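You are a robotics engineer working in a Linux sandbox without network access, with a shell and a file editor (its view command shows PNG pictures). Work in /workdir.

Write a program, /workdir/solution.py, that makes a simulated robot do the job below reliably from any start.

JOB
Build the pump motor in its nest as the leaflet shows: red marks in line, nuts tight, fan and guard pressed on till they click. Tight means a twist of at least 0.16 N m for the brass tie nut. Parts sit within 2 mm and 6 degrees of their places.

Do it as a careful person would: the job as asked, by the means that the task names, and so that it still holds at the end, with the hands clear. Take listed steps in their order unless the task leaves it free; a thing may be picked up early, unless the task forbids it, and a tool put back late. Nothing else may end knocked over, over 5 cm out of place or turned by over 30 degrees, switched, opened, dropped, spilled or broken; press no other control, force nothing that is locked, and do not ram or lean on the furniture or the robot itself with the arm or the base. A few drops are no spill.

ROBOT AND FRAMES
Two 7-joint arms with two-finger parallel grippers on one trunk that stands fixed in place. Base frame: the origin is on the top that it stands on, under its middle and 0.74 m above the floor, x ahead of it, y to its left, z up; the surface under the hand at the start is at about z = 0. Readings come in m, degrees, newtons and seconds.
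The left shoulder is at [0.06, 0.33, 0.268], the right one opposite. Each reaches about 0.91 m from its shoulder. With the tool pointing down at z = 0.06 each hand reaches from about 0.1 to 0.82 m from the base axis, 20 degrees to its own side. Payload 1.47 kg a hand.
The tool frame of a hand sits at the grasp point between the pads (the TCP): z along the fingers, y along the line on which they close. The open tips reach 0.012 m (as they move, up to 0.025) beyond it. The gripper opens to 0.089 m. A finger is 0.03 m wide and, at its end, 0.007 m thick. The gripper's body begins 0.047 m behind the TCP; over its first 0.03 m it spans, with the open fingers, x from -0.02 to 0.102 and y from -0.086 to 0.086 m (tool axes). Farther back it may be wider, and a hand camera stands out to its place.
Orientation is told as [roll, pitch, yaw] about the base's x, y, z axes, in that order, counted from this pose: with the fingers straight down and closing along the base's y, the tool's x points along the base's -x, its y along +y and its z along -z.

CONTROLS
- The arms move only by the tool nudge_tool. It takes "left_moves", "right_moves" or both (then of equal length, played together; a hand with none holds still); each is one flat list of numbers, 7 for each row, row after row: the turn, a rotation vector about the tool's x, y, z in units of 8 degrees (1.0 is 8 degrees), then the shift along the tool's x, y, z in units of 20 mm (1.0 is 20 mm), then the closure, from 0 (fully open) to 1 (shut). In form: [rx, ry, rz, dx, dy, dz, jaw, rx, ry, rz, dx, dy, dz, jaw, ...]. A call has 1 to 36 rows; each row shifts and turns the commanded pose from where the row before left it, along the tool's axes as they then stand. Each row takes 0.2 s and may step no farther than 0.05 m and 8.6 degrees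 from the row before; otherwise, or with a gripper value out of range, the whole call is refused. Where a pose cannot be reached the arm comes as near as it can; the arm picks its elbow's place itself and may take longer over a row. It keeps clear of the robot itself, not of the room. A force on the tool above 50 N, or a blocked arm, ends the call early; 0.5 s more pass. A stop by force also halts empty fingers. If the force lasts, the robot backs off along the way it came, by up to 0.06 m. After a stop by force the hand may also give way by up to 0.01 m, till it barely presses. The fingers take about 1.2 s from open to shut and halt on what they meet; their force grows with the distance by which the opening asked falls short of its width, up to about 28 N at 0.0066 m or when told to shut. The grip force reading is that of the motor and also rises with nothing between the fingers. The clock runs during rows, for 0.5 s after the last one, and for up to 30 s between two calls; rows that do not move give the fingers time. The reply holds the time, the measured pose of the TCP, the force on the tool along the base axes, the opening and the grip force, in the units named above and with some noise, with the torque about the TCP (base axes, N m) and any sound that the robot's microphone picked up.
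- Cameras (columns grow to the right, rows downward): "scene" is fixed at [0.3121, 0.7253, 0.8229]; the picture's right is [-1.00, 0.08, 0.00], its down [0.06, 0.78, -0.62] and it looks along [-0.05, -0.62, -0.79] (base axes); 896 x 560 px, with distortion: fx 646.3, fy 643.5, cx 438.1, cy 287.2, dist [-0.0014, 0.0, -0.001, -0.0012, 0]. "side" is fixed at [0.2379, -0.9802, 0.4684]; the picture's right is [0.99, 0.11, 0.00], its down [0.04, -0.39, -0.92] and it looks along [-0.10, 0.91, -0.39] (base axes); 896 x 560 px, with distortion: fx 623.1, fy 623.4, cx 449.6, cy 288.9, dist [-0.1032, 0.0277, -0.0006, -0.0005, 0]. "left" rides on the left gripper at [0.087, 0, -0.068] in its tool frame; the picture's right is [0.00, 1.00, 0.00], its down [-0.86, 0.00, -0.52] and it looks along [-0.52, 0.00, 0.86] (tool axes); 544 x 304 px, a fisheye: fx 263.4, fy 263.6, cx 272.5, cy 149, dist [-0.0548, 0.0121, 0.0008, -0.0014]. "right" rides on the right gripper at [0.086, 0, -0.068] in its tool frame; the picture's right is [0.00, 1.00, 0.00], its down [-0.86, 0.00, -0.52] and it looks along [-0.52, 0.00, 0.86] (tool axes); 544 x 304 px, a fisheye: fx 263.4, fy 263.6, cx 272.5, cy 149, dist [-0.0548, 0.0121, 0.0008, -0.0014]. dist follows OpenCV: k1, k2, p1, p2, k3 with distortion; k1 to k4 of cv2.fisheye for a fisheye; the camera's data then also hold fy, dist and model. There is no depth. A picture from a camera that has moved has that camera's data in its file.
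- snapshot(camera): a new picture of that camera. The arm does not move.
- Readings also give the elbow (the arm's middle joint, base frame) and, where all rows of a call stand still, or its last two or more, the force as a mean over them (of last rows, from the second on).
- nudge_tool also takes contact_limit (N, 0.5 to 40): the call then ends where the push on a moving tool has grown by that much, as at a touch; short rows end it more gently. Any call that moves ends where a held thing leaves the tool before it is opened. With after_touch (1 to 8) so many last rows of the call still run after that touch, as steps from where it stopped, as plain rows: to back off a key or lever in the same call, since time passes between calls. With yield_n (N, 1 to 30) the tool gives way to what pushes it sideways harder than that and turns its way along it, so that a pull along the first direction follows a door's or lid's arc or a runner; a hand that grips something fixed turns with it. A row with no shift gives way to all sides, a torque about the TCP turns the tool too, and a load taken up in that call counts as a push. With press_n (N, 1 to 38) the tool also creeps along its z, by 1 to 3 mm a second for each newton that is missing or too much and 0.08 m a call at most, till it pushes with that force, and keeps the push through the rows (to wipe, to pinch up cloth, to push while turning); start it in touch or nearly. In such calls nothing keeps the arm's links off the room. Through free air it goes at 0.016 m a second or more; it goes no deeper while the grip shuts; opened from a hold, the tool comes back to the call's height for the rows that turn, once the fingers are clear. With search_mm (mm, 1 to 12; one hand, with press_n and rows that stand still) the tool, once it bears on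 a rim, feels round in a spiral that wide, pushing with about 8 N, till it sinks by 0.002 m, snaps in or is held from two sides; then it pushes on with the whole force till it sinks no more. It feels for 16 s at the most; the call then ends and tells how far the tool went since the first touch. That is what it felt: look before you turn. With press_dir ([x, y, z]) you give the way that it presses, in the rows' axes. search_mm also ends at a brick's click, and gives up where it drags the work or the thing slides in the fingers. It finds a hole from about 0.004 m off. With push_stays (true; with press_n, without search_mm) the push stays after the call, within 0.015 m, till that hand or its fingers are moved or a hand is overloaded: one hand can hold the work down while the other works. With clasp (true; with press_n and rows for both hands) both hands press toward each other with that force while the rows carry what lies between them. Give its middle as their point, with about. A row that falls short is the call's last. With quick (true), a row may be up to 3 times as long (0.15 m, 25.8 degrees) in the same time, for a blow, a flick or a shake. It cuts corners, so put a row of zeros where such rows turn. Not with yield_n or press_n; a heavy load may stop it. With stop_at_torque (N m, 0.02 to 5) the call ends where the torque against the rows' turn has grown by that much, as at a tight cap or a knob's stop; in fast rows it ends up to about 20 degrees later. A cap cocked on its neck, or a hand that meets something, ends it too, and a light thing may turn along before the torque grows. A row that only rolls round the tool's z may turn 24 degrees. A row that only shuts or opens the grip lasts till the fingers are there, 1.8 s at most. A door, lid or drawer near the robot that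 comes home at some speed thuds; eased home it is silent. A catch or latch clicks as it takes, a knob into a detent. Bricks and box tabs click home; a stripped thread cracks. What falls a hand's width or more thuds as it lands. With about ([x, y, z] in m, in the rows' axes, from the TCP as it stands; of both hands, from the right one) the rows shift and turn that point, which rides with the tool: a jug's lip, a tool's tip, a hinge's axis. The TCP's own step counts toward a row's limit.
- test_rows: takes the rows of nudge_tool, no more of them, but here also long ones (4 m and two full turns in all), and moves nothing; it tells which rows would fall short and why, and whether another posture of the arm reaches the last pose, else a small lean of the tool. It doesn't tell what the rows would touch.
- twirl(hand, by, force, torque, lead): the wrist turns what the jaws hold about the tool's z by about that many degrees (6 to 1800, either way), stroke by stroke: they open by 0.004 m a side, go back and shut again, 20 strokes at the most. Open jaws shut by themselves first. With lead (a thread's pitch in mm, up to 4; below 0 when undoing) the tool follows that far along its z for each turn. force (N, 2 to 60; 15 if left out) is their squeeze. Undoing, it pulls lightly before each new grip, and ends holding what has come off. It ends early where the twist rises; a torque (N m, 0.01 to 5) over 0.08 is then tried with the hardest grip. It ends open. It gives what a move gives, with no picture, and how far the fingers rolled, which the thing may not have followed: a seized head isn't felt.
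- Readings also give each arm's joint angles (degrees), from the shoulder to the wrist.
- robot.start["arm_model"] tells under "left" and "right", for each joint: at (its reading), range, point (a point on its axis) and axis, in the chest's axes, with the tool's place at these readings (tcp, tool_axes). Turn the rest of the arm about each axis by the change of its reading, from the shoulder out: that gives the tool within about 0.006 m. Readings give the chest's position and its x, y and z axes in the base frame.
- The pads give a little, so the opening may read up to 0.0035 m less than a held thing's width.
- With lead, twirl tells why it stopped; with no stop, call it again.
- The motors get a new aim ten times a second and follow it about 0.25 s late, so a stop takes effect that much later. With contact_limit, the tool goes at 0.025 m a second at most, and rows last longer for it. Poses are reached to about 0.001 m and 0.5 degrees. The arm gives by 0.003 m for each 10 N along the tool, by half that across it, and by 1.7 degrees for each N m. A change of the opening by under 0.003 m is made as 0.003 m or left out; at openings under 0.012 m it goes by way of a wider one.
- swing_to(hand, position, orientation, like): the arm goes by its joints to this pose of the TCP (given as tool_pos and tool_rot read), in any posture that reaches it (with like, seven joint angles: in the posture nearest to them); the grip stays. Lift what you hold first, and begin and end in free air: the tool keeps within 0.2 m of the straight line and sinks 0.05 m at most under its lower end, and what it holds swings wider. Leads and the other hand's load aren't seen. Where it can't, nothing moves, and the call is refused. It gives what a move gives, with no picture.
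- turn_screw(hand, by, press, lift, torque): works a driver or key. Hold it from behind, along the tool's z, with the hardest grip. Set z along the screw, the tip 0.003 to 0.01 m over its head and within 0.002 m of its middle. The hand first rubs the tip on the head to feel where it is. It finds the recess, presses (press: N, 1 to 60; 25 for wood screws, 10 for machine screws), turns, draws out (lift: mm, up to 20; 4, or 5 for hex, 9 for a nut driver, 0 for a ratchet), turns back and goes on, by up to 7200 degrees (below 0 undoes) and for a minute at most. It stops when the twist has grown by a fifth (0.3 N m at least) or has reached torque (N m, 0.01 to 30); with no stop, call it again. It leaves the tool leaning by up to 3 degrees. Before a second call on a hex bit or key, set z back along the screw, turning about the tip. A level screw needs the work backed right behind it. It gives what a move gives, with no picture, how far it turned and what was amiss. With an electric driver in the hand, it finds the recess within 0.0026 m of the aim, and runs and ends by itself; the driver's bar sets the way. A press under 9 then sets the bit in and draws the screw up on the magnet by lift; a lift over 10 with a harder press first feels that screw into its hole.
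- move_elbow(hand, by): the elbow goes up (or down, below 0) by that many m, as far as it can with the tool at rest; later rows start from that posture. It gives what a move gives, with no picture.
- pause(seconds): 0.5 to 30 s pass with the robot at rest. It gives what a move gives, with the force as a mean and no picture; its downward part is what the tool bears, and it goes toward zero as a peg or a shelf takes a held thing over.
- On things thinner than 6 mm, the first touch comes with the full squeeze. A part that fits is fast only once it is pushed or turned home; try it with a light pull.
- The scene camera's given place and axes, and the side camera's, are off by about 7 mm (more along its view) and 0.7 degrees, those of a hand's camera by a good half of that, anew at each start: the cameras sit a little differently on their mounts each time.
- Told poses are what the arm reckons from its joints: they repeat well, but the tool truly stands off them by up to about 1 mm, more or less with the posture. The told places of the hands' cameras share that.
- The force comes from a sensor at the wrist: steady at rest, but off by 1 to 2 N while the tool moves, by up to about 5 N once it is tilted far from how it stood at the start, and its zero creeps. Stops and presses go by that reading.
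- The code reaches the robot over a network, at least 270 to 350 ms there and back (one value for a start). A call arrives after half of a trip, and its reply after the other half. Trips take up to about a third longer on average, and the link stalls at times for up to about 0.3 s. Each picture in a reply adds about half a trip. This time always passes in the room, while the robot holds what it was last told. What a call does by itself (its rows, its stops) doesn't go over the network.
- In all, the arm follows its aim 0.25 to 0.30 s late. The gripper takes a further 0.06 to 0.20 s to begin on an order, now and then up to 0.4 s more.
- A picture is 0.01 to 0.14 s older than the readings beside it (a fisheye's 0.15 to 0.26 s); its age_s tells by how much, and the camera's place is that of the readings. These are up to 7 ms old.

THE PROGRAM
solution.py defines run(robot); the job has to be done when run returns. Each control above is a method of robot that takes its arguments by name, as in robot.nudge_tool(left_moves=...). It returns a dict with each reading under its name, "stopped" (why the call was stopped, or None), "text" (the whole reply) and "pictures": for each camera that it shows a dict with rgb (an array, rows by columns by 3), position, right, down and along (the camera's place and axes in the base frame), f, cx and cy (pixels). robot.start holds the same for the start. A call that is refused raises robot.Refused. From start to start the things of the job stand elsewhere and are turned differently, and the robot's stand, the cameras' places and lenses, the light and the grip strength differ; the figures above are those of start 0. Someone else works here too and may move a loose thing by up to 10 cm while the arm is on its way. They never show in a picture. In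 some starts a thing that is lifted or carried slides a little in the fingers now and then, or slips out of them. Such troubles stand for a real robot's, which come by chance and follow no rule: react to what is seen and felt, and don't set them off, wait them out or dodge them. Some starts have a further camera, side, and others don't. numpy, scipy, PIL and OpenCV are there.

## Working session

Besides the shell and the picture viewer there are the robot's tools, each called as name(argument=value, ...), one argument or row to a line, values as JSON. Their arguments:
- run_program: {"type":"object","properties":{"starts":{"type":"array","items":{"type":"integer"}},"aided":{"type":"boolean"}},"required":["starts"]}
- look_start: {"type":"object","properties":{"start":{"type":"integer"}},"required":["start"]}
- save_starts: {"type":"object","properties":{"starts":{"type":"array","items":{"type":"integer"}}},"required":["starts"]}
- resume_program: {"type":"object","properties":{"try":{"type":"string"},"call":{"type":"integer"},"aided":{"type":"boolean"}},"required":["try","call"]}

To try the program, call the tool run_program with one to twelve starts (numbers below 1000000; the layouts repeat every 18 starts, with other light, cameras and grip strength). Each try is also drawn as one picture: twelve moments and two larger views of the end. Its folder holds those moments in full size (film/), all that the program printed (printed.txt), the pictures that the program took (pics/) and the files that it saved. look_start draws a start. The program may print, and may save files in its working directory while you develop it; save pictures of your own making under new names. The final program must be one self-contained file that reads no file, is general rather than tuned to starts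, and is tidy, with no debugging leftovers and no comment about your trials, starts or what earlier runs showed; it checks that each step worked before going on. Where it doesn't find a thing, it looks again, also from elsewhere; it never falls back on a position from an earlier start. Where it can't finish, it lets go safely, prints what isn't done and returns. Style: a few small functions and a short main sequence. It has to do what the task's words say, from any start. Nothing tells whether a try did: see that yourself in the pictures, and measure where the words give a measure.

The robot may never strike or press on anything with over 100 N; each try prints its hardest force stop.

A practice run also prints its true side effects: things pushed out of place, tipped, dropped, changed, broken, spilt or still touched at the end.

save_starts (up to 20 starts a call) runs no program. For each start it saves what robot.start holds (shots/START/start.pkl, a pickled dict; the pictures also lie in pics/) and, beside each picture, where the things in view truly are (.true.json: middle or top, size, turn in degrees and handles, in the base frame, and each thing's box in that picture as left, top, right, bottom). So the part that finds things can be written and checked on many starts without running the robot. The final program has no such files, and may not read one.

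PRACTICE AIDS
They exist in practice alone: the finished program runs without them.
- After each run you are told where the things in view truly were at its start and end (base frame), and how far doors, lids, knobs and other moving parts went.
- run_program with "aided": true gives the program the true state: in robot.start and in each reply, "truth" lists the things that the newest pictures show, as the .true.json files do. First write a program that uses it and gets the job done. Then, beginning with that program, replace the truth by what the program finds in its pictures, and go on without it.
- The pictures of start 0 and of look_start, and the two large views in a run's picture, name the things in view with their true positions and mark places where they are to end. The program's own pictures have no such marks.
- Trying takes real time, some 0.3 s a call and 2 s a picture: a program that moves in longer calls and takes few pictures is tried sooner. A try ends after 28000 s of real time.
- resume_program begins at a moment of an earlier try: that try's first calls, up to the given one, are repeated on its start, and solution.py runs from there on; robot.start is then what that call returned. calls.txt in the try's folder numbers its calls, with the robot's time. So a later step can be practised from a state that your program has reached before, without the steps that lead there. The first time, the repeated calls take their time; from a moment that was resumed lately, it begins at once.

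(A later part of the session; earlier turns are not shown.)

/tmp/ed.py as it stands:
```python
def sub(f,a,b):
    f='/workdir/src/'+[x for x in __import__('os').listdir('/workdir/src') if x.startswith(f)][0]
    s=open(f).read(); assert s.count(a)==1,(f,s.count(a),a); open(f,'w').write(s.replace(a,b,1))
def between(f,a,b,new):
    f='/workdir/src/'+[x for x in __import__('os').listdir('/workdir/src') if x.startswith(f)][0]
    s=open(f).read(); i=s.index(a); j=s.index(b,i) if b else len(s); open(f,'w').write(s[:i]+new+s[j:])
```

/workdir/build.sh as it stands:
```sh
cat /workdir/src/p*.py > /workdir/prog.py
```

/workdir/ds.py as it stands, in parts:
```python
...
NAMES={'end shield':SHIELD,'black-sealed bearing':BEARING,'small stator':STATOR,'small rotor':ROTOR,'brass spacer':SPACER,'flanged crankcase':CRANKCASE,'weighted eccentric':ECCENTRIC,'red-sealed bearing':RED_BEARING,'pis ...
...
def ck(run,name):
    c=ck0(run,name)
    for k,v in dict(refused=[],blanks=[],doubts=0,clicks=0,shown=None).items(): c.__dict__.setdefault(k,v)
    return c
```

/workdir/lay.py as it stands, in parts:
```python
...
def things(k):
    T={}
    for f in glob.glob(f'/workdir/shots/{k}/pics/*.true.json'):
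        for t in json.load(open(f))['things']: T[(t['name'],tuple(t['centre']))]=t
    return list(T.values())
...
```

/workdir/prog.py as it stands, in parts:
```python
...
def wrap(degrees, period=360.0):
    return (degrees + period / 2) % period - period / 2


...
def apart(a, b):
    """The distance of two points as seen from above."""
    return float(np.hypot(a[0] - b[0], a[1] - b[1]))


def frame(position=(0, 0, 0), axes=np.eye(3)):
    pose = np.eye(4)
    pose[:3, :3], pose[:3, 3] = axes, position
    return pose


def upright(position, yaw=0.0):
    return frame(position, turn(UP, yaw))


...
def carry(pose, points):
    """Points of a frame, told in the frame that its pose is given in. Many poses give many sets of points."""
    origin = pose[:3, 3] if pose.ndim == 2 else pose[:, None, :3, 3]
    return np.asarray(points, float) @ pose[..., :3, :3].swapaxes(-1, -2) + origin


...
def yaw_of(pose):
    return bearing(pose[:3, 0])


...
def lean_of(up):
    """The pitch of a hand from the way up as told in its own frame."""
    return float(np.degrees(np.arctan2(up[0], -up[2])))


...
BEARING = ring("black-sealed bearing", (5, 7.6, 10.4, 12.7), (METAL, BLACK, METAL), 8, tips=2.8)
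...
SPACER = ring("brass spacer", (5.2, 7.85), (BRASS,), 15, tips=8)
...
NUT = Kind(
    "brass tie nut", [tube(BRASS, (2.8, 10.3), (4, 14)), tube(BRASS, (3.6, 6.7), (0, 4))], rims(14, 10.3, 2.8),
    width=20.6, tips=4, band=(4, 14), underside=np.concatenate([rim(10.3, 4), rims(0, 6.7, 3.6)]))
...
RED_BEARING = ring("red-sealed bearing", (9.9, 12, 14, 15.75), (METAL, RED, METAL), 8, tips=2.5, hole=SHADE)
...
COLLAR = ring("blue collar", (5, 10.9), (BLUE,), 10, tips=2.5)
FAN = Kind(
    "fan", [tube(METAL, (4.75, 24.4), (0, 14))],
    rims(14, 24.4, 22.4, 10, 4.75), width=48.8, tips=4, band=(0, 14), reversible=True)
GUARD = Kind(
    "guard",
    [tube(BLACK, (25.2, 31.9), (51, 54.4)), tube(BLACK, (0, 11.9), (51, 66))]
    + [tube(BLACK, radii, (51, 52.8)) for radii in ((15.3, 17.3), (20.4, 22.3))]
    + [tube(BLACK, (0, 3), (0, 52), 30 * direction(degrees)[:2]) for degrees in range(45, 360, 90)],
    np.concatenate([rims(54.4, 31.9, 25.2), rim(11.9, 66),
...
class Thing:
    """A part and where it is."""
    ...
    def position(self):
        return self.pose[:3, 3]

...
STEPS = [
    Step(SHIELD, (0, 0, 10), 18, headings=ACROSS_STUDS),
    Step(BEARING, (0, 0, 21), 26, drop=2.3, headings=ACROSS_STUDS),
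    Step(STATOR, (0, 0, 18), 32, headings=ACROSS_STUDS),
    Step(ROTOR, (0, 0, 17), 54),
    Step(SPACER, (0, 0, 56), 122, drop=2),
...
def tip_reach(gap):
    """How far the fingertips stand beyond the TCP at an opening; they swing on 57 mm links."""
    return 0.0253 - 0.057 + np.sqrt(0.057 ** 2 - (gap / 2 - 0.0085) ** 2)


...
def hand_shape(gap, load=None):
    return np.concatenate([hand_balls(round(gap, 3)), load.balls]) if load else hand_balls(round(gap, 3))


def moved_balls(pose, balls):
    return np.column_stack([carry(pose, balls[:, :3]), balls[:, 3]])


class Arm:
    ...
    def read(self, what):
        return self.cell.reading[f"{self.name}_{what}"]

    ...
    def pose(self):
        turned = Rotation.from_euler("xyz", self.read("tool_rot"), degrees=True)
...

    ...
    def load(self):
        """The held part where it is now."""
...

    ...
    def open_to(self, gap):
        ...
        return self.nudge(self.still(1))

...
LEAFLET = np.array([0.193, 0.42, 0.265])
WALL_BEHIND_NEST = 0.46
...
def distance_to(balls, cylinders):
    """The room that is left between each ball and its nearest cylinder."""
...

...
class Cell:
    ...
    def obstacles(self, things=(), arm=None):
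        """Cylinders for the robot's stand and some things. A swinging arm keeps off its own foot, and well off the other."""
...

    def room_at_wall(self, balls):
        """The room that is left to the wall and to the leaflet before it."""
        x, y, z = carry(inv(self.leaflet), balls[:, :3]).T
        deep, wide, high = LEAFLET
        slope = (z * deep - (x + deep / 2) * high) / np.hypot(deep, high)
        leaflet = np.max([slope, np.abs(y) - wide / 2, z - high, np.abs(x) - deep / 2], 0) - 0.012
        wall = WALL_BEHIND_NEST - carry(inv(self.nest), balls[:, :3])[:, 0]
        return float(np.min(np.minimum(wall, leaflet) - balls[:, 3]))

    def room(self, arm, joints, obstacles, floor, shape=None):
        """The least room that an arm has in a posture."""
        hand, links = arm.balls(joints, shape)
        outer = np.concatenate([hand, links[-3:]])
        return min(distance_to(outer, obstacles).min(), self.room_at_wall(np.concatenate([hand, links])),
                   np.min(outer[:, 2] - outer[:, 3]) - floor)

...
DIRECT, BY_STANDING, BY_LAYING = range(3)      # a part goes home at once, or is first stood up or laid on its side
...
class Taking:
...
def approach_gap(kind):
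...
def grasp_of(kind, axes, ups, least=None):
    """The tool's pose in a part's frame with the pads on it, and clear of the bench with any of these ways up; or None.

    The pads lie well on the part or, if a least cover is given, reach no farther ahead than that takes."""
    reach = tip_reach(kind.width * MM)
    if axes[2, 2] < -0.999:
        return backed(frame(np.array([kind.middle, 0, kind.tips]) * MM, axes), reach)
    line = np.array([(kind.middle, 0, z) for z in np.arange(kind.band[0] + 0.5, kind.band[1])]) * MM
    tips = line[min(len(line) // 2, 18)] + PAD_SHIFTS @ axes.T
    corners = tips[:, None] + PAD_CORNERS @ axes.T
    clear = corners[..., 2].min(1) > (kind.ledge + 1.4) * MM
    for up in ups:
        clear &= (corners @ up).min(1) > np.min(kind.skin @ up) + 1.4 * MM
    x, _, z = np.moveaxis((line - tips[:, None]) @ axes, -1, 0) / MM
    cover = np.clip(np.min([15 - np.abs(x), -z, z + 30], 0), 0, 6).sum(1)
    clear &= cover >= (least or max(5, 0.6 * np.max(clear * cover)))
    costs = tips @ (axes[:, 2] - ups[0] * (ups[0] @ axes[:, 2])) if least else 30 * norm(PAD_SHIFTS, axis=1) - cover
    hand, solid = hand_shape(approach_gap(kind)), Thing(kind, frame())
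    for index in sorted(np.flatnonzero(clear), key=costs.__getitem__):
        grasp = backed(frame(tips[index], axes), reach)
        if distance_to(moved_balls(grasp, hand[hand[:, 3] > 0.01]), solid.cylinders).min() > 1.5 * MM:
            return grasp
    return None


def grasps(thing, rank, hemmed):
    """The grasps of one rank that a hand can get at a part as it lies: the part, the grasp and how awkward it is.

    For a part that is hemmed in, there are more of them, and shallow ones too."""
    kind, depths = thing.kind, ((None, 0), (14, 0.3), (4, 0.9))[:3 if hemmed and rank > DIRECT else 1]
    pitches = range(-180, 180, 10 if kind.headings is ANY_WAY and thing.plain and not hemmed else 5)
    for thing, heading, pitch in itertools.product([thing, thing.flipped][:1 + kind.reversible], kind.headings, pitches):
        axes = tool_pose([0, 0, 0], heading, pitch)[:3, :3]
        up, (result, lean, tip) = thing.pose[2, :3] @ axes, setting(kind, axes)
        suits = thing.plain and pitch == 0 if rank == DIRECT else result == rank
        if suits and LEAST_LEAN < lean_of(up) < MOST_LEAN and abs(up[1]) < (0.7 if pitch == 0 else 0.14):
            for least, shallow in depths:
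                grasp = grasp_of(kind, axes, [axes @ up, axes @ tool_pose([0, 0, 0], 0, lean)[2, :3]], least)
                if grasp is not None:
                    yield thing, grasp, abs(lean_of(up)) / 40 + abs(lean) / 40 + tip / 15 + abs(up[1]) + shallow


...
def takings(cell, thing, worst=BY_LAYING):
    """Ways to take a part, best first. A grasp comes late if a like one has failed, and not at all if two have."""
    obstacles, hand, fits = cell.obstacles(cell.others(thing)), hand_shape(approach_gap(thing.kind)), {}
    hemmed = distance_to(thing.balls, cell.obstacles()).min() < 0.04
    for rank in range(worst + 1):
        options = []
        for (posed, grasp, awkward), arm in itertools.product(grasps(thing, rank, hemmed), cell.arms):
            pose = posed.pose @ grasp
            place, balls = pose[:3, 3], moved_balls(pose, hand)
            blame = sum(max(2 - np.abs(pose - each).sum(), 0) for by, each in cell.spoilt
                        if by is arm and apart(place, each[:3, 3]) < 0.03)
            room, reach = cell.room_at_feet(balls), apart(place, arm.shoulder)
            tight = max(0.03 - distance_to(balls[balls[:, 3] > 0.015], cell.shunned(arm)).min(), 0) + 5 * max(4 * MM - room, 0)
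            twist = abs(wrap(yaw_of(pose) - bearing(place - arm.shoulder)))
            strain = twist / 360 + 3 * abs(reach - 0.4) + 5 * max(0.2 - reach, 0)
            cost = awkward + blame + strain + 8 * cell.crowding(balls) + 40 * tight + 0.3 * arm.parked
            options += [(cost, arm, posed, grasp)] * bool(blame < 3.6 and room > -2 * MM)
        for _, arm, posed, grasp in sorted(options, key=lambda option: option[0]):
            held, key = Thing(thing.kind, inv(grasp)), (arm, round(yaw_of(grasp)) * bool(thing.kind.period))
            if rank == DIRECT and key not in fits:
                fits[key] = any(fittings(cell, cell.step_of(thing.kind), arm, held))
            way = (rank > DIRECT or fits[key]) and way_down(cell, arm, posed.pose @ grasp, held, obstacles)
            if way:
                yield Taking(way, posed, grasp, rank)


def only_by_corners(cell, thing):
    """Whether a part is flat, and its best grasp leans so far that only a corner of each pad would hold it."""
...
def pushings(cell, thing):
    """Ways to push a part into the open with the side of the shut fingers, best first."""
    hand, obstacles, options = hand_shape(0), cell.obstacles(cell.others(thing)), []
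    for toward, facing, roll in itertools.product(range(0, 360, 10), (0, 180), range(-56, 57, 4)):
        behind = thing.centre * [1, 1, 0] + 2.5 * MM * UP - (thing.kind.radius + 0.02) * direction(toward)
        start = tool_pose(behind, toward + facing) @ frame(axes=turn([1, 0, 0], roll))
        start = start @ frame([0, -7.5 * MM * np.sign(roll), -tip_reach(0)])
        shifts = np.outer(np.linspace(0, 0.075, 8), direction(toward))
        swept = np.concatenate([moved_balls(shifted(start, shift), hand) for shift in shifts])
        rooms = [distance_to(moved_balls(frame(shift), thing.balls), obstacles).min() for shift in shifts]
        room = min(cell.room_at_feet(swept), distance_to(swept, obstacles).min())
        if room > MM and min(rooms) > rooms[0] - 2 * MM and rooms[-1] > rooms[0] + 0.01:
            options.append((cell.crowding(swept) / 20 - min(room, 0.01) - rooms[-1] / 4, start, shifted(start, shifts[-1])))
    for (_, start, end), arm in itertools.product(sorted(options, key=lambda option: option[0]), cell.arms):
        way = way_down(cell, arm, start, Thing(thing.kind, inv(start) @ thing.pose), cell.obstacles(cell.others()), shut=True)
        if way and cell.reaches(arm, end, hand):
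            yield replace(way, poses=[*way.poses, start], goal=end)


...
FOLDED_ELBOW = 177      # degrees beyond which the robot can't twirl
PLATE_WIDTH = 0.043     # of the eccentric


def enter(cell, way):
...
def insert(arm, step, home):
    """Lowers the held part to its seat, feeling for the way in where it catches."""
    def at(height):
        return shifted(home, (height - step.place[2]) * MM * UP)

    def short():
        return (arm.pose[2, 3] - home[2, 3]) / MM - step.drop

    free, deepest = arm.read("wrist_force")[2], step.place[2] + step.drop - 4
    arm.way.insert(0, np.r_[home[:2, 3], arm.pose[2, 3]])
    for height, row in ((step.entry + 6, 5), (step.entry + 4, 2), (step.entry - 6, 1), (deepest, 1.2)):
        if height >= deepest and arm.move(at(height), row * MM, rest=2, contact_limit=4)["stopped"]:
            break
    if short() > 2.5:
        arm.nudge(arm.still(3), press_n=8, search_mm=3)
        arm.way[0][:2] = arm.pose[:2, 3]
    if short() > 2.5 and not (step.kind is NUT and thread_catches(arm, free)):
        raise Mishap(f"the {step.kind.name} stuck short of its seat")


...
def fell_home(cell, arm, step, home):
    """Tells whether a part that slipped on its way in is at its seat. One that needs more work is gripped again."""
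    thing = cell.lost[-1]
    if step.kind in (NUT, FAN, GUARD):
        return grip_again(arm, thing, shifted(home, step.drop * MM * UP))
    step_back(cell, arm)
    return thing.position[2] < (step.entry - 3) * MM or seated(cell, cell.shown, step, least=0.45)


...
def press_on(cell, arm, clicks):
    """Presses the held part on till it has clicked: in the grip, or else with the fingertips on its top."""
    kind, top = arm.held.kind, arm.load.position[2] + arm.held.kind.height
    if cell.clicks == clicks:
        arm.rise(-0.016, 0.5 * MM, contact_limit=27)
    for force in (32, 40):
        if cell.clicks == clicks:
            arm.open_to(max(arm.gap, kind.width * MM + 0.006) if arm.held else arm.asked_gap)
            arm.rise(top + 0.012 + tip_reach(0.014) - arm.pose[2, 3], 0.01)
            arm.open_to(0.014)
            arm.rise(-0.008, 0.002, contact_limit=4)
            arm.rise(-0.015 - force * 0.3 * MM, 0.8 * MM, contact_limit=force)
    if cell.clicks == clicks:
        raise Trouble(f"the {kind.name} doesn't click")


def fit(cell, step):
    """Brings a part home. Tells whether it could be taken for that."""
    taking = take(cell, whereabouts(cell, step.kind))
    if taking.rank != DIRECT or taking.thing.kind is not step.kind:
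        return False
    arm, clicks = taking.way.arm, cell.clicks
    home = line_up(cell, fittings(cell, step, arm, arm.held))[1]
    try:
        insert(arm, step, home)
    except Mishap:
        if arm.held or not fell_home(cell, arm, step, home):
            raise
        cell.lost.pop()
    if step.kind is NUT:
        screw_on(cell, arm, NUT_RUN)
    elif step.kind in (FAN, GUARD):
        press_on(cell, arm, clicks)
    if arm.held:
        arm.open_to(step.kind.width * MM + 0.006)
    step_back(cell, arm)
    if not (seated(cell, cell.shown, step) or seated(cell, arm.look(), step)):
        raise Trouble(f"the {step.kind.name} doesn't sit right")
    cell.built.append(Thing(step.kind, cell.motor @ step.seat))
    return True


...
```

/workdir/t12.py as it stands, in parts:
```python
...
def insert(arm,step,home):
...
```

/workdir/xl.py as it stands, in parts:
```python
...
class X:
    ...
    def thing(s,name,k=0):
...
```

```bash
cd /workdir && for r in 031_start164 031_start173 031_start167 031_start177; do echo == $r; grep -n -B3 -A3 -E "contact=27" runs/$r/log.txt | cut -c1-175 | grep -v "^--" | sed 's/^[0-9]*[-:]//' | grep -v snap | tail -13 | awk '{$2="";print}' ; done 2>&1 | head -60
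```

```text
== 031_start164
1055  nudge l contact=4 p[280.3 200.9 154.8] r[0.1 -0.4 149.5] F[0.61 0.02 0.15] g47.9
1056  nudge l contact=4 p[280.8 200.8 143.2] r[0.1 0.3 149.0] F[0.59 0.31 0.26] g47.9
1057  nudge l contact=4 p[281.2 200.4 135.3] r[0.1 0.2 149.0] F[0.4 0.2 0.7] g47.9 stopped in row 10 (left hand): the force on the tool changed by as much as was a
1059  nudge l p[283.5 199.1 131.5] r[0.0 0.1 149.6] F[0.55 -0.09 0.24] g54.7
1060  nudge l p[277.4 201.9 160.3] r[0.0 0.2 149.6] F[0.5 0.1 0.0] g54.7
1061  nudge l p[280.1 202.1 172.4] r[0.0 0.1 149.6] F[0.7 0.0 0.1] g54.7
1089  nudge l contact=4 p[280.3 200.9 167.1] r[0.1 0.0 119.6] F[0.7 -0.18 0.05] g23.9
1090  nudge l contact=4 p[280.6 200.4 158.2] r[-0.1 -0.4 119.2] F[0.3 -0.2 0.8] g23.9 stopped in row 12 (left hand): the force on the tool changed by as much as wa
1091  nudge l press_n=8 search_=3 p[282.0 200.7 155.1] r[0.2 -0.4 119.0] F[-0.76 0.92 7.95] g23.6 the left tool went since the first touch: [0.0011, 0.0006, -0.001
1093  nudge l p[281.1 200.7 153.2] r[0.2 -0.4 119.5] F[0.13 -0.13 0.45] g29.6
1094  nudge l p[282.6 200.9 225.7] r[0.1 -0.3 119.5] F[0.4 -0.2 0.0] g29.6
1095  nudge l p[280.6 200.3 224.4] r[0.2 -0.4 119.5] F[0.6 0.2 0.4] g29.6
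== 031_start173
898  nudge l contact=4 p[203.5 190.5 153.7] r[-0.2 -0.3 133.3] F[-0.8 -0.63 -1.15] g48.7
899  nudge l contact=4 p[203.4 189.9 144.1] r[-0.3 0.1 133.3] F[-0.84 -0.73 -1.17] g48.7
900  nudge l contact=4 p[203.3 189.5 135.4] r[-0.2 0.1 132.8] F[-0.7 -0.5 -0.6] g48.7 stopped in row 10 (left hand): the force on the tool changed by as much as wa
901  nudge l contact=27 p[205.2 187.1 130.5] r[-0.4 0.7 132.8] F[-1.6 1.7 17.9] g48.7
902  nudge l p[204.9 187.3 130.9] r[-0.3 0.7 132.8] F[-0.69 -0.58 -1.02] g54.9
903  nudge l p[203.0 189.9 148.2] r[-0.2 0.3 132.8] F[-0.6 -0.7 -1.2] g54.9
904  nudge l p[203.0 190.0 148.0] r[-0.2 0.2 132.8] F[-0.78 -0.65 -1.2] g14.3
962  nudge l contact=4 p[203.6 188.4 167.4] r[0.0 0.6 163.0] F[-0.45 -0.72 -1.71] g24.1
963  nudge l contact=4 p[204.4 189.2 158.8] r[0.0 0.5 163.0] F[-2.13 0.74 2.46] g24.1 stopped in row 13 (left hand): the force on the tool changed by as much as wa
964  nudge l press_n=8 search_=3 p[204.9 189.2 155.7] r[0.2 0.8 162.3] F[-1.69 0.67 6.17] g23.5 the left tool went since the first touch: [0.0005, 0.0002, -0.0031]
966  nudge l p[204.7 188.5 153.8] r[0.3 1.2 163.5] F[-1.03 0.07 -0.97] g29.7
967  nudge l p[206.0 189.5 225.2] r[0.3 1.2 163.5] F[-0.4 -0.8 -1.6] g29.7
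968  nudge l p[202.9 189.9 225.4] r[0.3 1.2 163.5] F[-0.7 -0.7 -1.2] g29.7
== 031_start167
770  nudge l contact=4 p[279.1 201.7 153.0] r[-0.2 -0.4 147.8] F[0.08 0.46 -0.51] g48.0
771  nudge l contact=4 p[279.2 201.5 143.1] r[-0.2 -0.4 147.8] F[0.23 0.3 -0.45] g48.0
772  nudge l contact=4 p[279.8 201.6 134.1] r[0.1 -0.1 147.8] F[0.3 0.6 0.2] g48.0 stopped in row 10 (left hand): the force on the tool changed by as much as was as
774  nudge l p[281.4 200.4 130.3] r[0.0 0.3 147.8] F[0.0 0.65 -0.53] g54.8
775  nudge l p[276.5 203.3 160.0] r[0.1 -0.3 147.8] F[0.3 0.3 -0.5] g54.8
776  nudge l p[278.3 202.3 171.3] r[0.1 -0.2 147.8] F[0.1 0.5 -0.2] g54.8
803  nudge l contact=4 p[279.5 202.0 168.1] r[-0.1 0.5 117.7] F[0.14 0.84 -0.8] g24.0
804  nudge l contact=4 p[279.0 202.0 156.9] r[-0.1 0.0 117.7] F[0.11 0.52 -0.94] g24.0
805  nudge l contact=4 p[279.2 201.9 156.8] r[0.0 -0.1 118.2] F[-0.1 0.8 0.4] g24.0 stopped in row 3 (left hand): the force on the tool changed by as much as was a
807  nudge l p[278.9 201.6 154.5] r[0.0 0.4 118.3] F[-0.08 0.94 -0.86] g29.5
808  nudge l p[279.4 202.1 225.2] r[-0.1 0.5 118.3] F[-0.1 0.7 -0.6] g29.5
809  nudge l p[257.6 241.8 225.1] r[0.0 0.5 118.3] F[0.3 0.6 -0.7] g29.5
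== 031_start177
876  nudge r contact=4 p[205.7 -210.2 153.5] r[0.0 -0.3 -135.4] F[-0.16 0.74 -0.86] g48.0
877  nudge r contact=4 p[205.4 -210.3 143.1] r[0.0 -0.3 -135.4] F[-0.32 0.89 -0.45] g48.0
878  nudge r contact=4 p[205.9 -209.7 134.4] r[-0.3 0.1 -135.4] F[-0.3 0.8 -0.1] g48.0 stopped in row 10 (right hand): the force on the tool changed by as much as
880  nudge r p[207.2 -207.9 131.4] r[-0.3 0.5 -135.4] F[-0.58 0.56 -0.4] g55.0
881  nudge r p[203.7 -212.5 158.5] r[-0.1 0.1 -135.4] F[-0.5 0.8 -0.7] g55.0
882  nudge r p[203.2 -209.9 171.5] r[-0.1 0.1 -135.4] F[-0.2 0.7 -0.8] g55.0
952  nudge l contact=4 p[204.9 -210.0 167.5] r[-0.4 0.3 164.7] F[-0.09 0.67 -0.12] g24.2
953  nudge l contact=4 p[204.9 -210.4 157.9] r[-0.3 -0.1 165.2] F[0.2 -0.13 -0.26] g23.8
954  nudge l contact=4 p[204.9 -210.1 157.1] r[-0.2 -0.1 164.6] F[-0.2 0.5 0.8] g23.8 stopped in row 4 (left hand): the force on the tool changed by as much as was
956  nudge l p[203.5 -210.3 155.1] r[0.0 0.2 164.6] F[-0.08 1.01 0.34] g29.6
957  nudge l p[206.3 -208.6 211.5] r[-0.3 -0.1 164.6] F[-0.1 0.8 0.2] g29.6
958  nudge l p[206.6 -211.1 226.1] r[-0.3 -0.1 164.6] F[0.0 0.5 0.0] g29.6
```

```bash
cd /workdir && cp -r src src_old9 && cat src/p2_* | head -120; cat ed.py; python - <<'EOF'
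import sys; sys.path.insert(0,'/workdir')
from ed import *
sub('p8_','''    free, deepest = arm.read("wrist_force")[2], step.place[2] + step.drop - 4
''','''    free, deepest = arm.read("wrist_force")[2], step.place[2] + step.drop - 4
    slack = 5 if step.kind in PRESSED_ON else 2.5
''')
sub('p8_','''    if short() > 2.5:
        arm.nudge''','''    if short() > slack:
        arm.nudge''')
sub('p8_','''    if short() > 2.5 and not''','''    if short() > slack and not''')
sub('p8_','''PLATE_WIDTH = 0.043     # of the eccentric
''','''PLATE_WIDTH = 0.043     # of the eccentric
PRESSED_ON = {FAN: 0.014, GUARD: 0}     # the parts that click, and the opening with which the fingertips fit on their hubs
''')
sub('p8_','if step.kind in (NUT, FAN, GUARD):','if step.kind in (NUT, *PRESSED_ON):')
sub('p8_','elif step.kind in (FAN, GUARD):','elif step.kind in PRESSED_ON:')
sub('p8_','''top + 0.012 + tip_reach(0.014) - arm.pose[2, 3], 0.01)
            arm.open_to(0.014)''','''top + 0.012 + tip_reach(PRESSED_ON[kind]) - arm.pose[2, 3], 0.01)
            arm.open_to(PRESSED_ON[kind])''')
EOF
cat t8.py | head -40; cat lay.py | head -20
```

```text
# ---------------------------------------------------------------- fitting outlines to pictures

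# An outline is rows of: x, y, z of a point on a level edge, and x, y of the way across that edge.

def rim(radius, z, middle=(0, 0), span=(0, 360)):
    """A round edge; sizes in mm."""
    count = int(np.ceil((span[1] - span[0]) / 360 * np.clip(3 * radius, 12, 60)))
    out = np.array([direction(span[0] + (span[1] - span[0]) * (i + 0.5) / count)[:2] for i in range(count)])
    return np.column_stack([(middle + radius * out) * MM, np.full(count, z * MM), out])


def edge(start, end, z):
    """A straight edge; sizes in mm."""
    run = np.subtract(end, start)
    count = int(np.ceil(np.hypot(*run) / 2.5))
    points = start + run * (np.arange(count)[:, None] + 0.5) / count
    return np.column_stack([points * MM, np.full(count, z * MM), np.tile([run[1], -run[0]] / np.hypot(*run), (count, 1))])


def mirrored(*outlines, signs=((1, 1), (1, -1))):
    outline = np.concatenate(outlines)
    return np.concatenate([outline * [x, y, 1, x, y] for x, y in signs])


def placed(outline, pose):
    return np.column_stack([carry(pose, outline[:, :3]), outline[:, 3:] @ pose[:2, :2].T])


ALL_ROUND = ((1, 1), (1, -1), (-1, 1), (-1, -1))


def edge_strength(view, pixels, normals):
    """How sharply the colour changes along the normals."""
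    across = sum(sample(slope, pixels) * normals[..., i:i + 1] for i, slope in enumerate(view.slopes))
    return np.sqrt(np.mean(across ** 2, -1)) * (sample(view.usable, pixels) > 0.99)


def project_outline(view, camera, poses, outline):
    """The pixels of an outline's points, and the picture's directions across it, at one pose or many."""
    ahead = outline[:, :3] + 0.2 * MM * np.cross(UP, np.c_[outline[:, 3:], 0 * outline[:, 0]])
    pixels = view.pixels(carry(poses, outline[:, :3]), camera)
    along = view.pixels(carry(poses, ahead), camera) - pixels
    return pixels, along[..., ::-1] * [1, -1] / (norm(along, axis=-1, keepdims=True) + 1e-9)


def nearest_edges(view, pixels, normals, reach):
    """How far along its normal each pixel is from a strong edge, and how much that edge counts."""
    steps = np.arange(-np.ceil(2 * reach) - 1, np.ceil(2 * reach) + 2) / 2
    strength = edge_strength(view, pixels[:, None] + steps[:, None] * normals[:, None], normals[:, None])
    before, here, after = strength[:, :-2], strength[:, 1:-1], strength[:, 2:]
    peaks = (here >= before) & (here > after) & (before > 0) & (after > 0)
    worth = peaks * here ** 2 / (here ** 2 + 16) * np.exp(-(steps[1:-1] / reach) ** 2)
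    best = np.arange(len(pixels)), worth.argmax(1)
    between = (after - before)[best] / (2 * np.maximum((2 * here - before - after)[best], 1e-6))
    return steps[1:-1][best[1]] + np.clip(between, -1, 1) / 2, worth[best]


def fit_outline(views, outline, placing, spreads, reaches):
    """The values that lay an outline best on the edges in the views, and the share of it that lies on one.

    placing(values, view) gives the camera's and the part's pose; spreads tell how far from zero the values may be."""
    spreads = np.array(spreads, float)
    values = np.zeros(len(spreads))
    for reach in reaches:
        normal, pull, support, seen = np.diag(0.25 / spreads ** 2), -0.25 * values / spreads ** 2, 0, 0
        for view in views:
            pixels, normals = project_outline(view, *placing(values, view), outline)
            misses, weights = nearest_edges(view, pixels, normals, reach)
            slopes = []
            for nudge in np.diag(spreads * 0.01):
                camera, pose = placing(values + nudge, view)
                slopes.append(np.sum((view.pixels(carry(pose, outline[:, :3]), camera) - pixels) * normals, 1))
            slopes = np.array(slopes) / (spreads[:, None] * 0.01)
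            support += np.sum(weights * (np.abs(misses) < 0.8))
            seen += np.sum(sample(view.usable, pixels))
            weights /= 1 + (2.5 * misses / reach) ** 2
            normal, pull = normal + slopes * weights @ slopes.T, pull + slopes @ (weights * misses)
        values = values + np.linalg.solve(normal, pull)
    return values, support / max(seen, len(outline) / 2)


def small_motion(values):
    """A pose from a shift (m) and a rotation vector (degrees)."""
    return frame(values[:3], turn(values[3:6], 1))


def scan_outline(views, outline, poses):
    """Of many like poses, the one at which most of an outline lies on edges."""
    scores = np.zeros(len(poses))
    for view, some in itertools.product(views, np.array_split(np.arange(len(poses)), 1 + len(poses) // 200)):
        strength = edge_strength(view, *project_outline(view, view.pose, poses[some], outline))
        scores[some] += np.mean(strength / (strength + 5), 1)
    return poses[scores.argmax()]


def fit_pose(views, outline, pose, spreads, reaches=(3, 2, 1.5, 1, 1)):
    """The worth and the pose of the best fit near a given pose. Spreads are in mm and degrees."""
    values, worth = fit_outline(views, outline, lambda values, view: (view.pose, pose @ small_motion(values)),
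                                np.multiply(spreads, [MM] * 3 + [1] * 3), reaches)
    return worth, pose @ small_motion(values)


NEST_TOP = 10 * MM
PLATE = mirrored(edge((67.35, 0), (67.35, 50), 10), edge((63, 54.55), (0, 54.55), 10), signs=ALL_ROUND)
NEST = np.concatenate([PLATE, mirrored(
    rim(40, 18, span=(27, 90)), rim(33.3, 18, span=(27, 90)), rim(31.5, 10, span=(27, 90)),
    rim(4.5, 11, middle=(58, 45)), signs=ALL_ROUND)])


def centred(views, mount, tips):
    """A hand camera's place on the hand, shifted till the open fingertips show evenly on both sides of their middle."""
    fingers = View({**views[0].picture, "rgb": np.median([view.rgb for view in views], 0)})
    fingers.pose, half = mount, views[0].arm.gap / 2 / MM + 1.4
    outline = mirrored(edge((-13, half), (13, half), 0))
    shown = scan_outline([fingers], outline, tips @ lattice(y=np.arange(-7, 7.1, 0.2), z=(-3, 0, 3)))
    return shifted(mount, [0, -shown[1, 3], 0])


def calibrate(views, nest):
def sub(f,a,b):
    f='/workdir/src/'+[x for x in __import__('os').listdir('/workdir/src') if x.startswith(f)][0]
    s=open(f).read(); assert s.count(a)==1,(f,s.count(a),a); open(f,'w').write(s.replace(a,b,1))
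def between(f,a,b,new):
    f='/workdir/src/'+[x for x in __import__('os').listdir('/workdir/src') if x.startswith(f)][0]
    s=open(f).read(); i=s.index(a); j=s.index(b,i) if b else len(s); open(f,'w').write(s[:i]+new+s[j:])
from ds import *
import prog,time,sys
run,name=sys.argv[1:3]
cell=ck(run,name)
cell.reading=pickle.load(open(sorted(glob.glob(f'runs/{run}/my/0*.pkl'))[-1],'rb'))['read']
t=[t for t in cell.things if t.kind is RED_BEARING][0]
print(t.position)
t0=time.time()
for w in itertools.islice(pushings(cell,t),6):
    s=w.poses[-1]; b=moved_balls(s,hand_shape(0))
    print(w.arm.name,s[:3,3].round(3),w.goal[:3,3].round(3),s[:3,2].round(2),round(yaw_of(s)),round(cell.room_at_feet(b)*1e3,1),round((b[:,2]-b[:,3]).min()*1e3,1),w.poses[1][:3,3].round(3),w.gate[:3,3].round(3))
print(time.time()-t0)
for k in itertools.islice(takings(cell,t),12):
    g=k.way.goal; c=carry(g,PAD_CORNERS+[0,0,tip_reach(0.0315)])
    print(k.way.arm.name,k.rank,round(lean_of(g[2,:3])),round(yaw_of(g)),((c[:,:]-t.position)*1e3).round(1)[[0,2]].tolist())
from devlib import *
import json
def things(k):
    T={}
    for f in glob.glob(f'/workdir/shots/{k}/pics/*.true.json'):
        for t in json.load(open(f))['things']: T[(t['name'],tuple(t['centre']))]=t
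    return list(T.values())
if __name__=='__main__':
  ims=[]
  for k in range(18):
    c=load(f'shots/{k}/pics/000_scene.png')
    res=0.004;W,H=400,280
    im=plane(c,[0.3,0,0],[0,-1,0],[-1,0,0],W,H,res,cv2.INTER_AREA).copy()
    def px(p): return (int(-p[1]/res+W/2),int(-(p[0]-0.3)/res+H/2))
    for t in things(k):
        box=cv2.boxPoints(((t['centre'][0],t['centre'][1]),(t['size'][0],t['size'][1]),t['yaw']))
        cv2.polylines(im,[np.array([px(b) for b in box])],True,(255,255,0),1)
    for s in(-1,1):
        cv2.circle(im,px([0.06,0.33*s]),int(0.21/res),(255,0,0),1); cv2.circle(im,px([0.06,0.33*s]),int(0.72/res),(255,0,255),1)
    cv2.circle(im,px([0,0]),int(0.045/res),(0,255,255),1)
```

```bash
cd /workdir && cat off.py | head -70; ls runs/031_start172/my | grep ck_; python - <<'EOF'
import sys; sys.path.insert(0,'/workdir')
from ds import *
print([ (t['name'],t['centre'],t['size'],t['yaw']) for t in things(10) if t['name'] not in NAMES][:14])
for r in sorted(glob.glob('runs/031_start*')+glob.glob('runs/027_start*')):
    k=int(r.split('start')[1])
    try: c=ck(r[5:],'stock')
    except Exception as e: continue
    T=[t for t in things(k%18) if 'leaflet' in t['name'] and apart(t['centre'],c.leaflet[:3,3])<0.2]
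    if T:
        P=upright([*T[0]['centre'][:2],0],T[0]['yaw']); d=inv(c.leaflet)@P
        print(k,(d[:2,3]*1e3).round(0),round(wrap(yaw_of(d),90),1),end=' | ')
EOF
```

```text
"""offline flow test: kinematic robot, perception replaced by truth"""
import sys,time,collections; sys.path.insert(0,'/workdir')
import prog
from ds import *
NESTS=pickle.load(open('/workdir/nests.pkl','rb'))
class Fake:
    class Refused(Exception): pass
    def __init__(s,k):
        s.start=pickle.load(open(f'/workdir/shots/{k}/start.pkl','rb')); s.r=dict(s.start); s.r['text']=''; s.r['stopped']=None; s.n=collections.Counter(); s.width=0; s.bad=[]
    def put(s,hand,pose,joints):
        s.r=dict(s.r); s.r[hand+'_tool_pos']=pose[:3,3].copy(); s.r[hand+'_tool_rot']=Rotation.from_matrix(pose[:3,:3]@TOLD_ZERO).as_euler('xyz',degrees=True); s.r[hand+'_joint angles']=joints
    def swing_to(s,hand,position,orientation,like):
        s.n['swing']+=1; s.r['stopped']=None
        s.put(hand,frame(position,Rotation.from_euler('xyz',orientation,degrees=True).as_matrix()@TOLD_ZERO),like); return s.r
    def nudge_tool(s,left_moves=None,right_moves=None,**kw):
        s.n['nudge']+=1; arm=s.cell.arms[left_moves is None]; rows=np.reshape(left_moves or right_moves,(-1,7)); P=arm.pose
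        assert len(rows)<=36
        for r in rows:
            assert norm(r[3:6])*0.02<=0.05 and norm(r[:3])*8<=8.6
            P=P@frame(r[3:6]*0.02,turn(r[:3],8))
        if kw.get('contact_limit',0)>20: P=arm.pose
        j=arm.solve(P,arm.joints.astype(float))
        if j is None or (j<arm.limits[:,0]).any() or (j>arm.limits[:,1]).any(): s.bad.append(('ik',P[:3,3].round(3))); j=arm.joints
        s.put(arm.name,P,j); s.r[arm.name+'_finger_gap']=s.width if rows[-1,6]==1 else 0.089*(1-rows[-1,6]); s.r['text']='heard: snap' if kw.get('contact_limit',0)>20 else 'the torque grew'*('stop_at_torque' in kw); s.r['stopped']='x' if 'stop_at_torque' in kw else None; return s.r
    def test_rows(s,**kw):
        assert len(list(kw.values())[0])<=252
        return dict(text='')
    def twirl(s,**kw): return dict(s.r,text='stopped: rose to the torque',**{'fingers rolled':900})
def true6(t):
    P=true_pose(t)
    if t['tilt']>3 and NAMES[t['name']] is ECCENTRIC:
        th=Thing(ECCENTRIC,upright(P[:3,3]*[1,1,0],t['yaw'])@frame([0,0,0],turn(direction(TILTDIR),t['tilt']))); return shifted(th.pose,-th.balls[:,2].min()*UP)
    return P
TILTDIR=0; LIMIT=70
def stub():
    prog.Arm.look=lambda s:SimpleNamespace(arm=s,tool=s.pose,hide=lambda *a:0)
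    prog.Cell.screen=lambda s,v,t=None:v
    prog.judge=prog.measure=lambda v,t:(1,t)
    prog.fit_part=lambda v,t,*a:(1,t)
    prog.sight_motor=lambda c,v,h=None:(1,c.motor)
    prog.seated=lambda *a:True
    import itertools; A=itertools.cycle([0,9,0,0,0]); prog.mark_angle=lambda *a:next(A)
    prog.calibrate=lambda V,N:(V[0].arm.mount,N,1)
def settle(t):
    if t.aslant<30: return t.levelled
    z=t.pose[:3,2]
    if t.aslant>150: R=turn(np.cross(z,-UP)/(norm(np.cross(z,UP))+1e-9),180-tilt_of(t.pose))
    else: a=np.cross(UP,z); R=turn(a/norm(a),90-tilt_of(t.pose))
    th=Thing(t.kind,frame(t.position,R@t.pose[:3,:3])); return Thing(t.kind,shifted(th.pose,-th.balls[:,2].min()*UP))
def make(k):
    f=Fake(k); cell=Cell(f); f.cell=cell; find_nest(cell); cell.nest=upright(cell.nest[:3,3],round(yaw_of(cell.nest)/45)*45)
    T=[Thing(NAMES[t['name']],true6(t)) for t in things(k) if t['name'] in NAMES and apart(t['centre'],cell.nest[:3,3])<0.75]
    q=carry(inv(cell.nest),CHART); cell.covered[:]=(np.abs(q[...,1])>0.62)|(q[...,0]<-0.33)|(q[...,0]>0.24)|((np.abs(q[...,0])<0.068)&(np.abs(q[...,1])<0.055))
    for x,y,r,a,b in np.concatenate([t.cylinders for t in T]+[cell.obstacles()]):
        if a<0.06: cell.covered[np.hypot(CHART[...,0]-x,CHART[...,1]-y)<r]=1
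    return f,cell,T
def one(k,fall=None):
    stub(); t0=time.time(); f,cell,T=make(k); out=[]
    look=Cell.look_at; miss=[]
    def look_at(s,target,*a,**kw):
        v=look(s,target,*a,**kw)
        if v is None: miss.append('X')
        return v
    def locate(cell,kind,survey=()):
        src=cell.lost if any(t.kind is kind for t in cell.lost) else T
        t=next(t for t in src if t.kind is kind); src.remove(t)
        if src is cell.lost: t=settle(t)
        look_at(cell,t.centre*[1,1,0]); cell.things.append(t); return t
    prog.locate=locate
    ro=prog.reach_over; po=prog.push_out; en=prog.enter; W=[]
ck_end.pkl
ck_s0.pkl
ck_s1.pkl
ck_s2.pkl
ck_s3.pkl
ck_s4.pkl
ck_stock.pkl
[('pump motor leaflet', [0.534, -0.003, 0.133], [0.42, 0.193, 0.265], -54.0)]
144 [4. 4.] -0.2 | 145 [1. 5.] -0.3 | 146 [5. 5.] -0.4 | 148 [4. 0.] -0.5 | 149 [-2.  7.] -0.4 | 150 [-2.  7.] -1.0 | 151 [-1.  2.] 0.6 | 152 [ 5. -2.] 0.3 | 153 [-8.  2.] 0.8 | 157 [ 1. -7.] -0.3 | 158 [  1. -19.] -0.9 | 161 [-2. -2.] 0.0 | 164 [-1.  8.] -0.2 | 166 [-7. 15.] -0.3 | 167 [-1.  3.] -1.7 | 169 [-8. 12.] 0.5 | 171 [-1.  4.] 0.6 | 172 [2. 9.] 0.2 | 173 [1. 5.] -0.0 | 174 [4. 6.] 1.4 | 175 [-1. -1.] 1.0 | 176 [-3.  3.] 0.6 | 177 [-3. -2.] 0.8 | 178 [1. 2.] -0.1 | 
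```

```bash
cd /workdir && python - <<'EOF'
import sys; sys.path.insert(0,'/workdir')
from ed import *
between('p5_','    def room_at_wall','    def room(self','''    def room_at_wall(self, balls):
        """The room that is left to the wall and to the leaflet before it. Fingertips may feel their way up to them."""
        x, y, z = carry(inv(self.leaflet), balls[:, :3]).T
        deep, wide, high = LEAFLET
        slope = (z * deep - (x + deep / 2) * high) / np.hypot(deep, high)
        leaflet = np.max([slope, np.abs(y) - wide / 2, z - high, np.abs(x) - deep / 2], 0) - 0.012
        wall = WALL_BEHIND_NEST - carry(inv(self.nest), balls[:, :3])[:, 0]
        return float(np.min(np.minimum(wall, leaflet) - balls[:, 3] + np.interp(z, (0.025, 0.07), (0.025, 0))))

''')
sub('p7_','''    hemmed = distance_to(thing.balls, cell.obstacles()).min() < 0.04
''','''    hemmed = min(distance_to(thing.balls, cell.obstacles()).min(), cell.room_at_wall(thing.balls)) < 0.04
''')
sub('p7_','''            twist = abs(wrap(yaw_of(pose) - bearing''','''            tight += 3 * max(0.025 - cell.room_at_wall(balls[balls[:, 2] < 0.025]), 0) if hemmed else 0
            twist = abs(wrap(yaw_of(pose) - bearing''') if 0 else None
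sub('p7_','''            twist = abs(wrap(yaw_of(pose) - bearing''','''            tight += 2 * max(0.022 - cell.room_at_wall(balls), 0) * hemmed
            twist = abs(wrap(yaw_of(pose) - bearing''')
sub('p7_','''        rooms = [distance_to(moved_balls(frame(shift), thing.balls), obstacles).min() for shift in shifts]
''','''        rooms = [min(distance_to(balls, obstacles).min(), cell.room_at_wall(balls))
                 for balls in (moved_balls(frame(shift), thing.balls) for shift in shifts)]
''')
EOF
sh build.sh; cat > t14.py <<'EOF'
from ds import *
import time
for run,name in (('031_start172','s4'),('031_start167','s4'),('031_start176','s2')):
  cell=ck(run,name)
  cell.reading=pickle.load(open(sorted(glob.glob(f'runs/{run}/my/0*.pkl'))[-1],'rb'))['read']
  for kind,y,dx in ((NUT,-0.14,0),(BEARING,0.05,0.006),(COLLAR,0.15,0),(SPACER,0,-0.005),(RED_BEARING,0.1,0)):
    if not any(s.kind is kind for s in STEPS[len(cell.built):]): continue
    t=Thing(kind,upright(carry(cell.leaflet,[-0.0965-kind.radius+dx,y,0]))); cell.things.append(t); t0=time.time()
    o=[]
    for k in itertools.islice(takings(cell,t),2):
        g=k.way.goal; b=moved_balls(g,hand_shape(approach_gap(kind)))
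        o.append((k.way.arm.name[0],k.rank,round(lean_of(g[2,:3])),round(wrap(yaw_of(g)-yaw_of(cell.leaflet))),round((cell.room_at_wall(b[b[:,2]<.025])-.013)*1e3+dx*1e3)))
    print(run[-3:],kind.name[:8],t.position[:2].round(2),o,only_by_corners(cell,t),round(time.time()-t0,1)); cell.things.remove(t)
EOF
python t14.py
```

```text
172 brass ti [ 0.53 -0.19] [('r', 0, 0, 174, -1), ('r', 0, 0, -171, -2)] False 0.1
172 black-se [ 0.42 -0.03] [('l', 0, 0, 174, 1), ('l', 0, 0, -171, 0)] False 0.3
172 blue col [0.36 0.05] [('l', 0, 0, 174, -2), ('l', 0, 0, -171, -3)] False 0.2
172 brass sp [ 0.45 -0.08] [('l', 0, 0, 174, -2), ('l', 0, 0, -171, -3)] False 0.1
172 red-seal [0.39 0.  ] [('l', 0, 0, -171, 1), ('l', 0, 0, 174, 2)] False 0.2
167 brass ti [ 0.37 -0.02] [('r', 0, 0, 175, -1), ('l', 0, 0, 175, -1)] False 0.1
167 black-se [0.49 0.13] [('l', 0, 0, 175, 1), ('l', 0, 0, -155, -5)] False 0.3
167 blue col [0.56 0.21] [('l', 0, 0, 175, -2), ('l', 0, 0, -170, -3)] False 0.2
167 brass sp [0.46 0.09] [('l', 0, 0, 175, -2), ('l', 0, 0, 160, -5)] False 0.1
167 red-seal [0.52 0.17] [('l', 0, 0, 175, 2), ('l', 0, 0, -170, 0)] False 0.3
176 brass ti [0.41 0.02] [('l', 0, 0, 178, 0), ('l', 0, 0, -167, -3)] False 0.1
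176 black-se [0.4  0.21] [('l', 0, 0, 178, 2), ('l', 0, 0, -167, -1)] False 0.3
176 blue col [0.4  0.31] [('l', 0, 0, -167, -4), ('l', 0, 0, -152, -7)] False 0.3
176 brass sp [0.4  0.16] [('l', 0, 0, 178, -1), ('l', 0, 0, -167, -4)] False 0.1
176 red-seal [0.39 0.26] [('l', 0, 0, 178, 3), ('l', 0, 0, -167, 0)] False 0.3
```

```bash
cd /workdir && python - <<'EOF'
import sys; sys.path.insert(0,'/workdir')
from ed import *
sub('p7_','''    hemmed = min(distance_to(thing.balls, cell.obstacles()).min(), cell.room_at_wall(thing.balls)) < 0.04
    for rank in range(worst + 1):
''','''    walled = cell.room_at_wall(thing.balls) < 0.022
    hemmed = walled or distance_to(thing.balls, cell.obstacles()).min() < 0.04
    for rank in range(BY_STANDING if walled else DIRECT, worst + 1):
''')
sub('p7_','''2 * max(0.022 - cell.room_at_wall(balls), 0) * hemmed''','''2 * max(0.022 - cell.room_at_wall(balls), 0) if walled else 0''')
EOF
sh build.sh; sed -i "s/round((cell.room_at_wall(b\[b\[:,2\]<.025\])-.013)\*1e3+dx\*1e3))/round((cell.room_at_wall(b[b[:,2]<.025])-.013)*1e3+dx*1e3),((carry(g,[0,0,tip_reach(kind.width*MM)])-t.position)@cell.leaflet[:3,:3]*1e3).round().tolist())/" t14.py; python t14.py
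```

```text
172 brass ti [ 0.53 -0.19] [('r', 1, -10, 174, 10, [-11.0, 1.0, 4.0]), ('r', 1, -5, 174, 10, [-12.0, 1.0, 6.0])] False 1.3
172 black-se [ 0.42 -0.03] [('l', 1, -5, 174, 12, [-12.0, 1.0, 3.0]), ('l', 1, -5, -171, 11, [-12.0, -2.0, 3.0])] False 2.5
172 blue col [0.36 0.05] [('l', 1, -5, 174, 11, [-14.0, 1.0, 3.0]), ('l', 1, -5, -171, 10, [-14.0, -2.0, 3.0])] False 2.6
172 brass sp [ 0.45 -0.08] [('l', 1, -5, -171, 7, [-12.0, -2.0, 6.0]), ('l', 1, -5, 174, 8, [-12.0, 1.0, 6.0])] False 1.4
172 red-seal [0.39 0.  ] [('l', 1, -5, 174, 13, [-12.0, 1.0, 3.0]), ('l', 1, -5, -171, 12, [-12.0, -2.0, 3.0])] False 2.4
167 brass ti [ 0.37 -0.02] [('l', 1, -10, 175, 10, [-11.0, 1.0, 4.0]), ('l', 1, -10, -170, 8, [-11.0, -2.0, 4.0])] False 1.3
167 black-se [0.49 0.13] [('l', 1, -5, 175, 12, [-12.0, 1.0, 3.0]), ('l', 1, -5, -170, 10, [-12.0, -2.0, 3.0])] False 2.5
167 blue col [0.56 0.21] [('l', 1, -5, -170, 9, [-14.0, -2.0, 3.0]), ('l', 1, -5, 175, 11, [-14.0, 1.0, 3.0])] False 2.6
167 brass sp [0.46 0.09] [('l', 1, -5, 175, 8, [-12.0, 1.0, 6.0]), ('l', 1, -10, 175, 7, [-12.0, 1.0, 4.0])] False 1.4
167 red-seal [0.52 0.17] [('l', 1, -5, 175, 14, [-12.0, 1.0, 3.0]), ('l', 1, -5, -170, 12, [-12.0, -2.0, 3.0])] False 2.3
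176 brass ti [0.41 0.02] [('l', 1, -10, 178, 11, [-11.0, 0.0, 4.0]), ('l', 1, -5, 178, 11, [-12.0, 0.0, 6.0])] False 1.3
176 black-se [0.4  0.21] [('l', 1, -5, 178, 13, [-12.0, 1.0, 3.0]), ('l', 1, -5, -167, 10, [-12.0, -3.0, 3.0])] False 2.4
176 blue col [0.4  0.31] [('l', 1, -5, 178, 12, [-14.0, 1.0, 3.0]), ('l', 1, -5, 178, 9, [-10.0, 0.0, 4.0])] False 2.6
176 brass sp [0.4  0.16] [('l', 1, -5, 178, 8, [-12.0, 1.0, 6.0]), ('l', 1, -10, 178, 8, [-12.0, 0.0, 4.0])] False 1.4
176 red-seal [0.39 0.26] [('l', 1, -5, 178, 15, [-12.0, 1.0, 3.0]), ('l', 1, -5, -167, 11, [-12.0, -3.0, 3.0])] False 2.4
```

```bash
cd /workdir && python - <<'EOF'
import sys; sys.path.insert(0,'/workdir')
from ed import *
sub('p7_','''    clear &= cover >= (least or max(5, 0.6 * np.max(clear * cover)))
''','''    most = np.max(clear * cover)
    clear &= cover >= (max(4, min(least, 0.9 * most)) if least else max(5, 0.6 * most))
''')
sub('p7_','''((None, 0), (14, 0.3), (4, 0.9))[:3 if hemmed''','''((None, 0), (50, 0.1), (14, 0.4), (4, 0.9))[:4 if hemmed''')
sub('p7_','''2 * max(0.022 - cell.room_at_wall(balls), 0) if walled''','''2 * max(0.019 - cell.room_at_wall(balls), 0) if walled''')
EOF
sh build.sh; python t14.py | head -10
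```

```text
172 brass ti [ 0.53 -0.19] [('r', 1, -10, 174, 10, [-11.0, 1.0, 4.0]), ('r', 1, -5, 174, 10, [-12.0, 1.0, 6.0])] False 1.8
172 black-se [ 0.42 -0.03] [('l', 1, -5, 174, 12, [-12.0, 1.0, 3.0]), ('l', 1, -5, -171, 11, [-12.0, -2.0, 3.0])] False 3.7
172 blue col [0.36 0.05] [('l', 1, -5, 174, 11, [-14.0, 1.0, 3.0]), ('l', 1, -5, -171, 10, [-14.0, -2.0, 3.0])] False 3.5
172 brass sp [ 0.45 -0.08] [('l', 1, -5, -171, 7, [-12.0, -2.0, 6.0]), ('l', 1, -5, 174, 8, [-12.0, 1.0, 6.0])] False 1.9
172 red-seal [0.39 0.  ] [('l', 1, -5, 174, 13, [-12.0, 1.0, 3.0]), ('l', 1, -5, -171, 12, [-12.0, -2.0, 3.0])] False 3.6
167 brass ti [ 0.37 -0.02] [('l', 1, -10, -170, 8, [-11.0, -2.0, 4.0]), ('l', 1, -10, 175, 10, [-11.0, 1.0, 4.0])] False 1.8
167 black-se [0.49 0.13] [('l', 1, -5, 175, 12, [-12.0, 1.0, 3.0]), ('l', 1, -5, -170, 10, [-12.0, -2.0, 3.0])] False 3.6
167 blue col [0.56 0.21] [('l', 1, -5, -170, 9, [-14.0, -2.0, 3.0]), ('l', 1, -5, 175, 11, [-14.0, 1.0, 3.0])] False 3.6
167 brass sp [0.46 0.09] [('l', 1, -5, 175, 8, [-12.0, 1.0, 6.0]), ('l', 1, -10, 175, 7, [-12.0, 1.0, 4.0])] False 2.0
167 red-seal [0.52 0.17] [('l', 1, -5, 175, 14, [-12.0, 1.0, 3.0]), ('l', 1, -5, -170, 12, [-12.0, -2.0, 3.0])] False 3.7
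```

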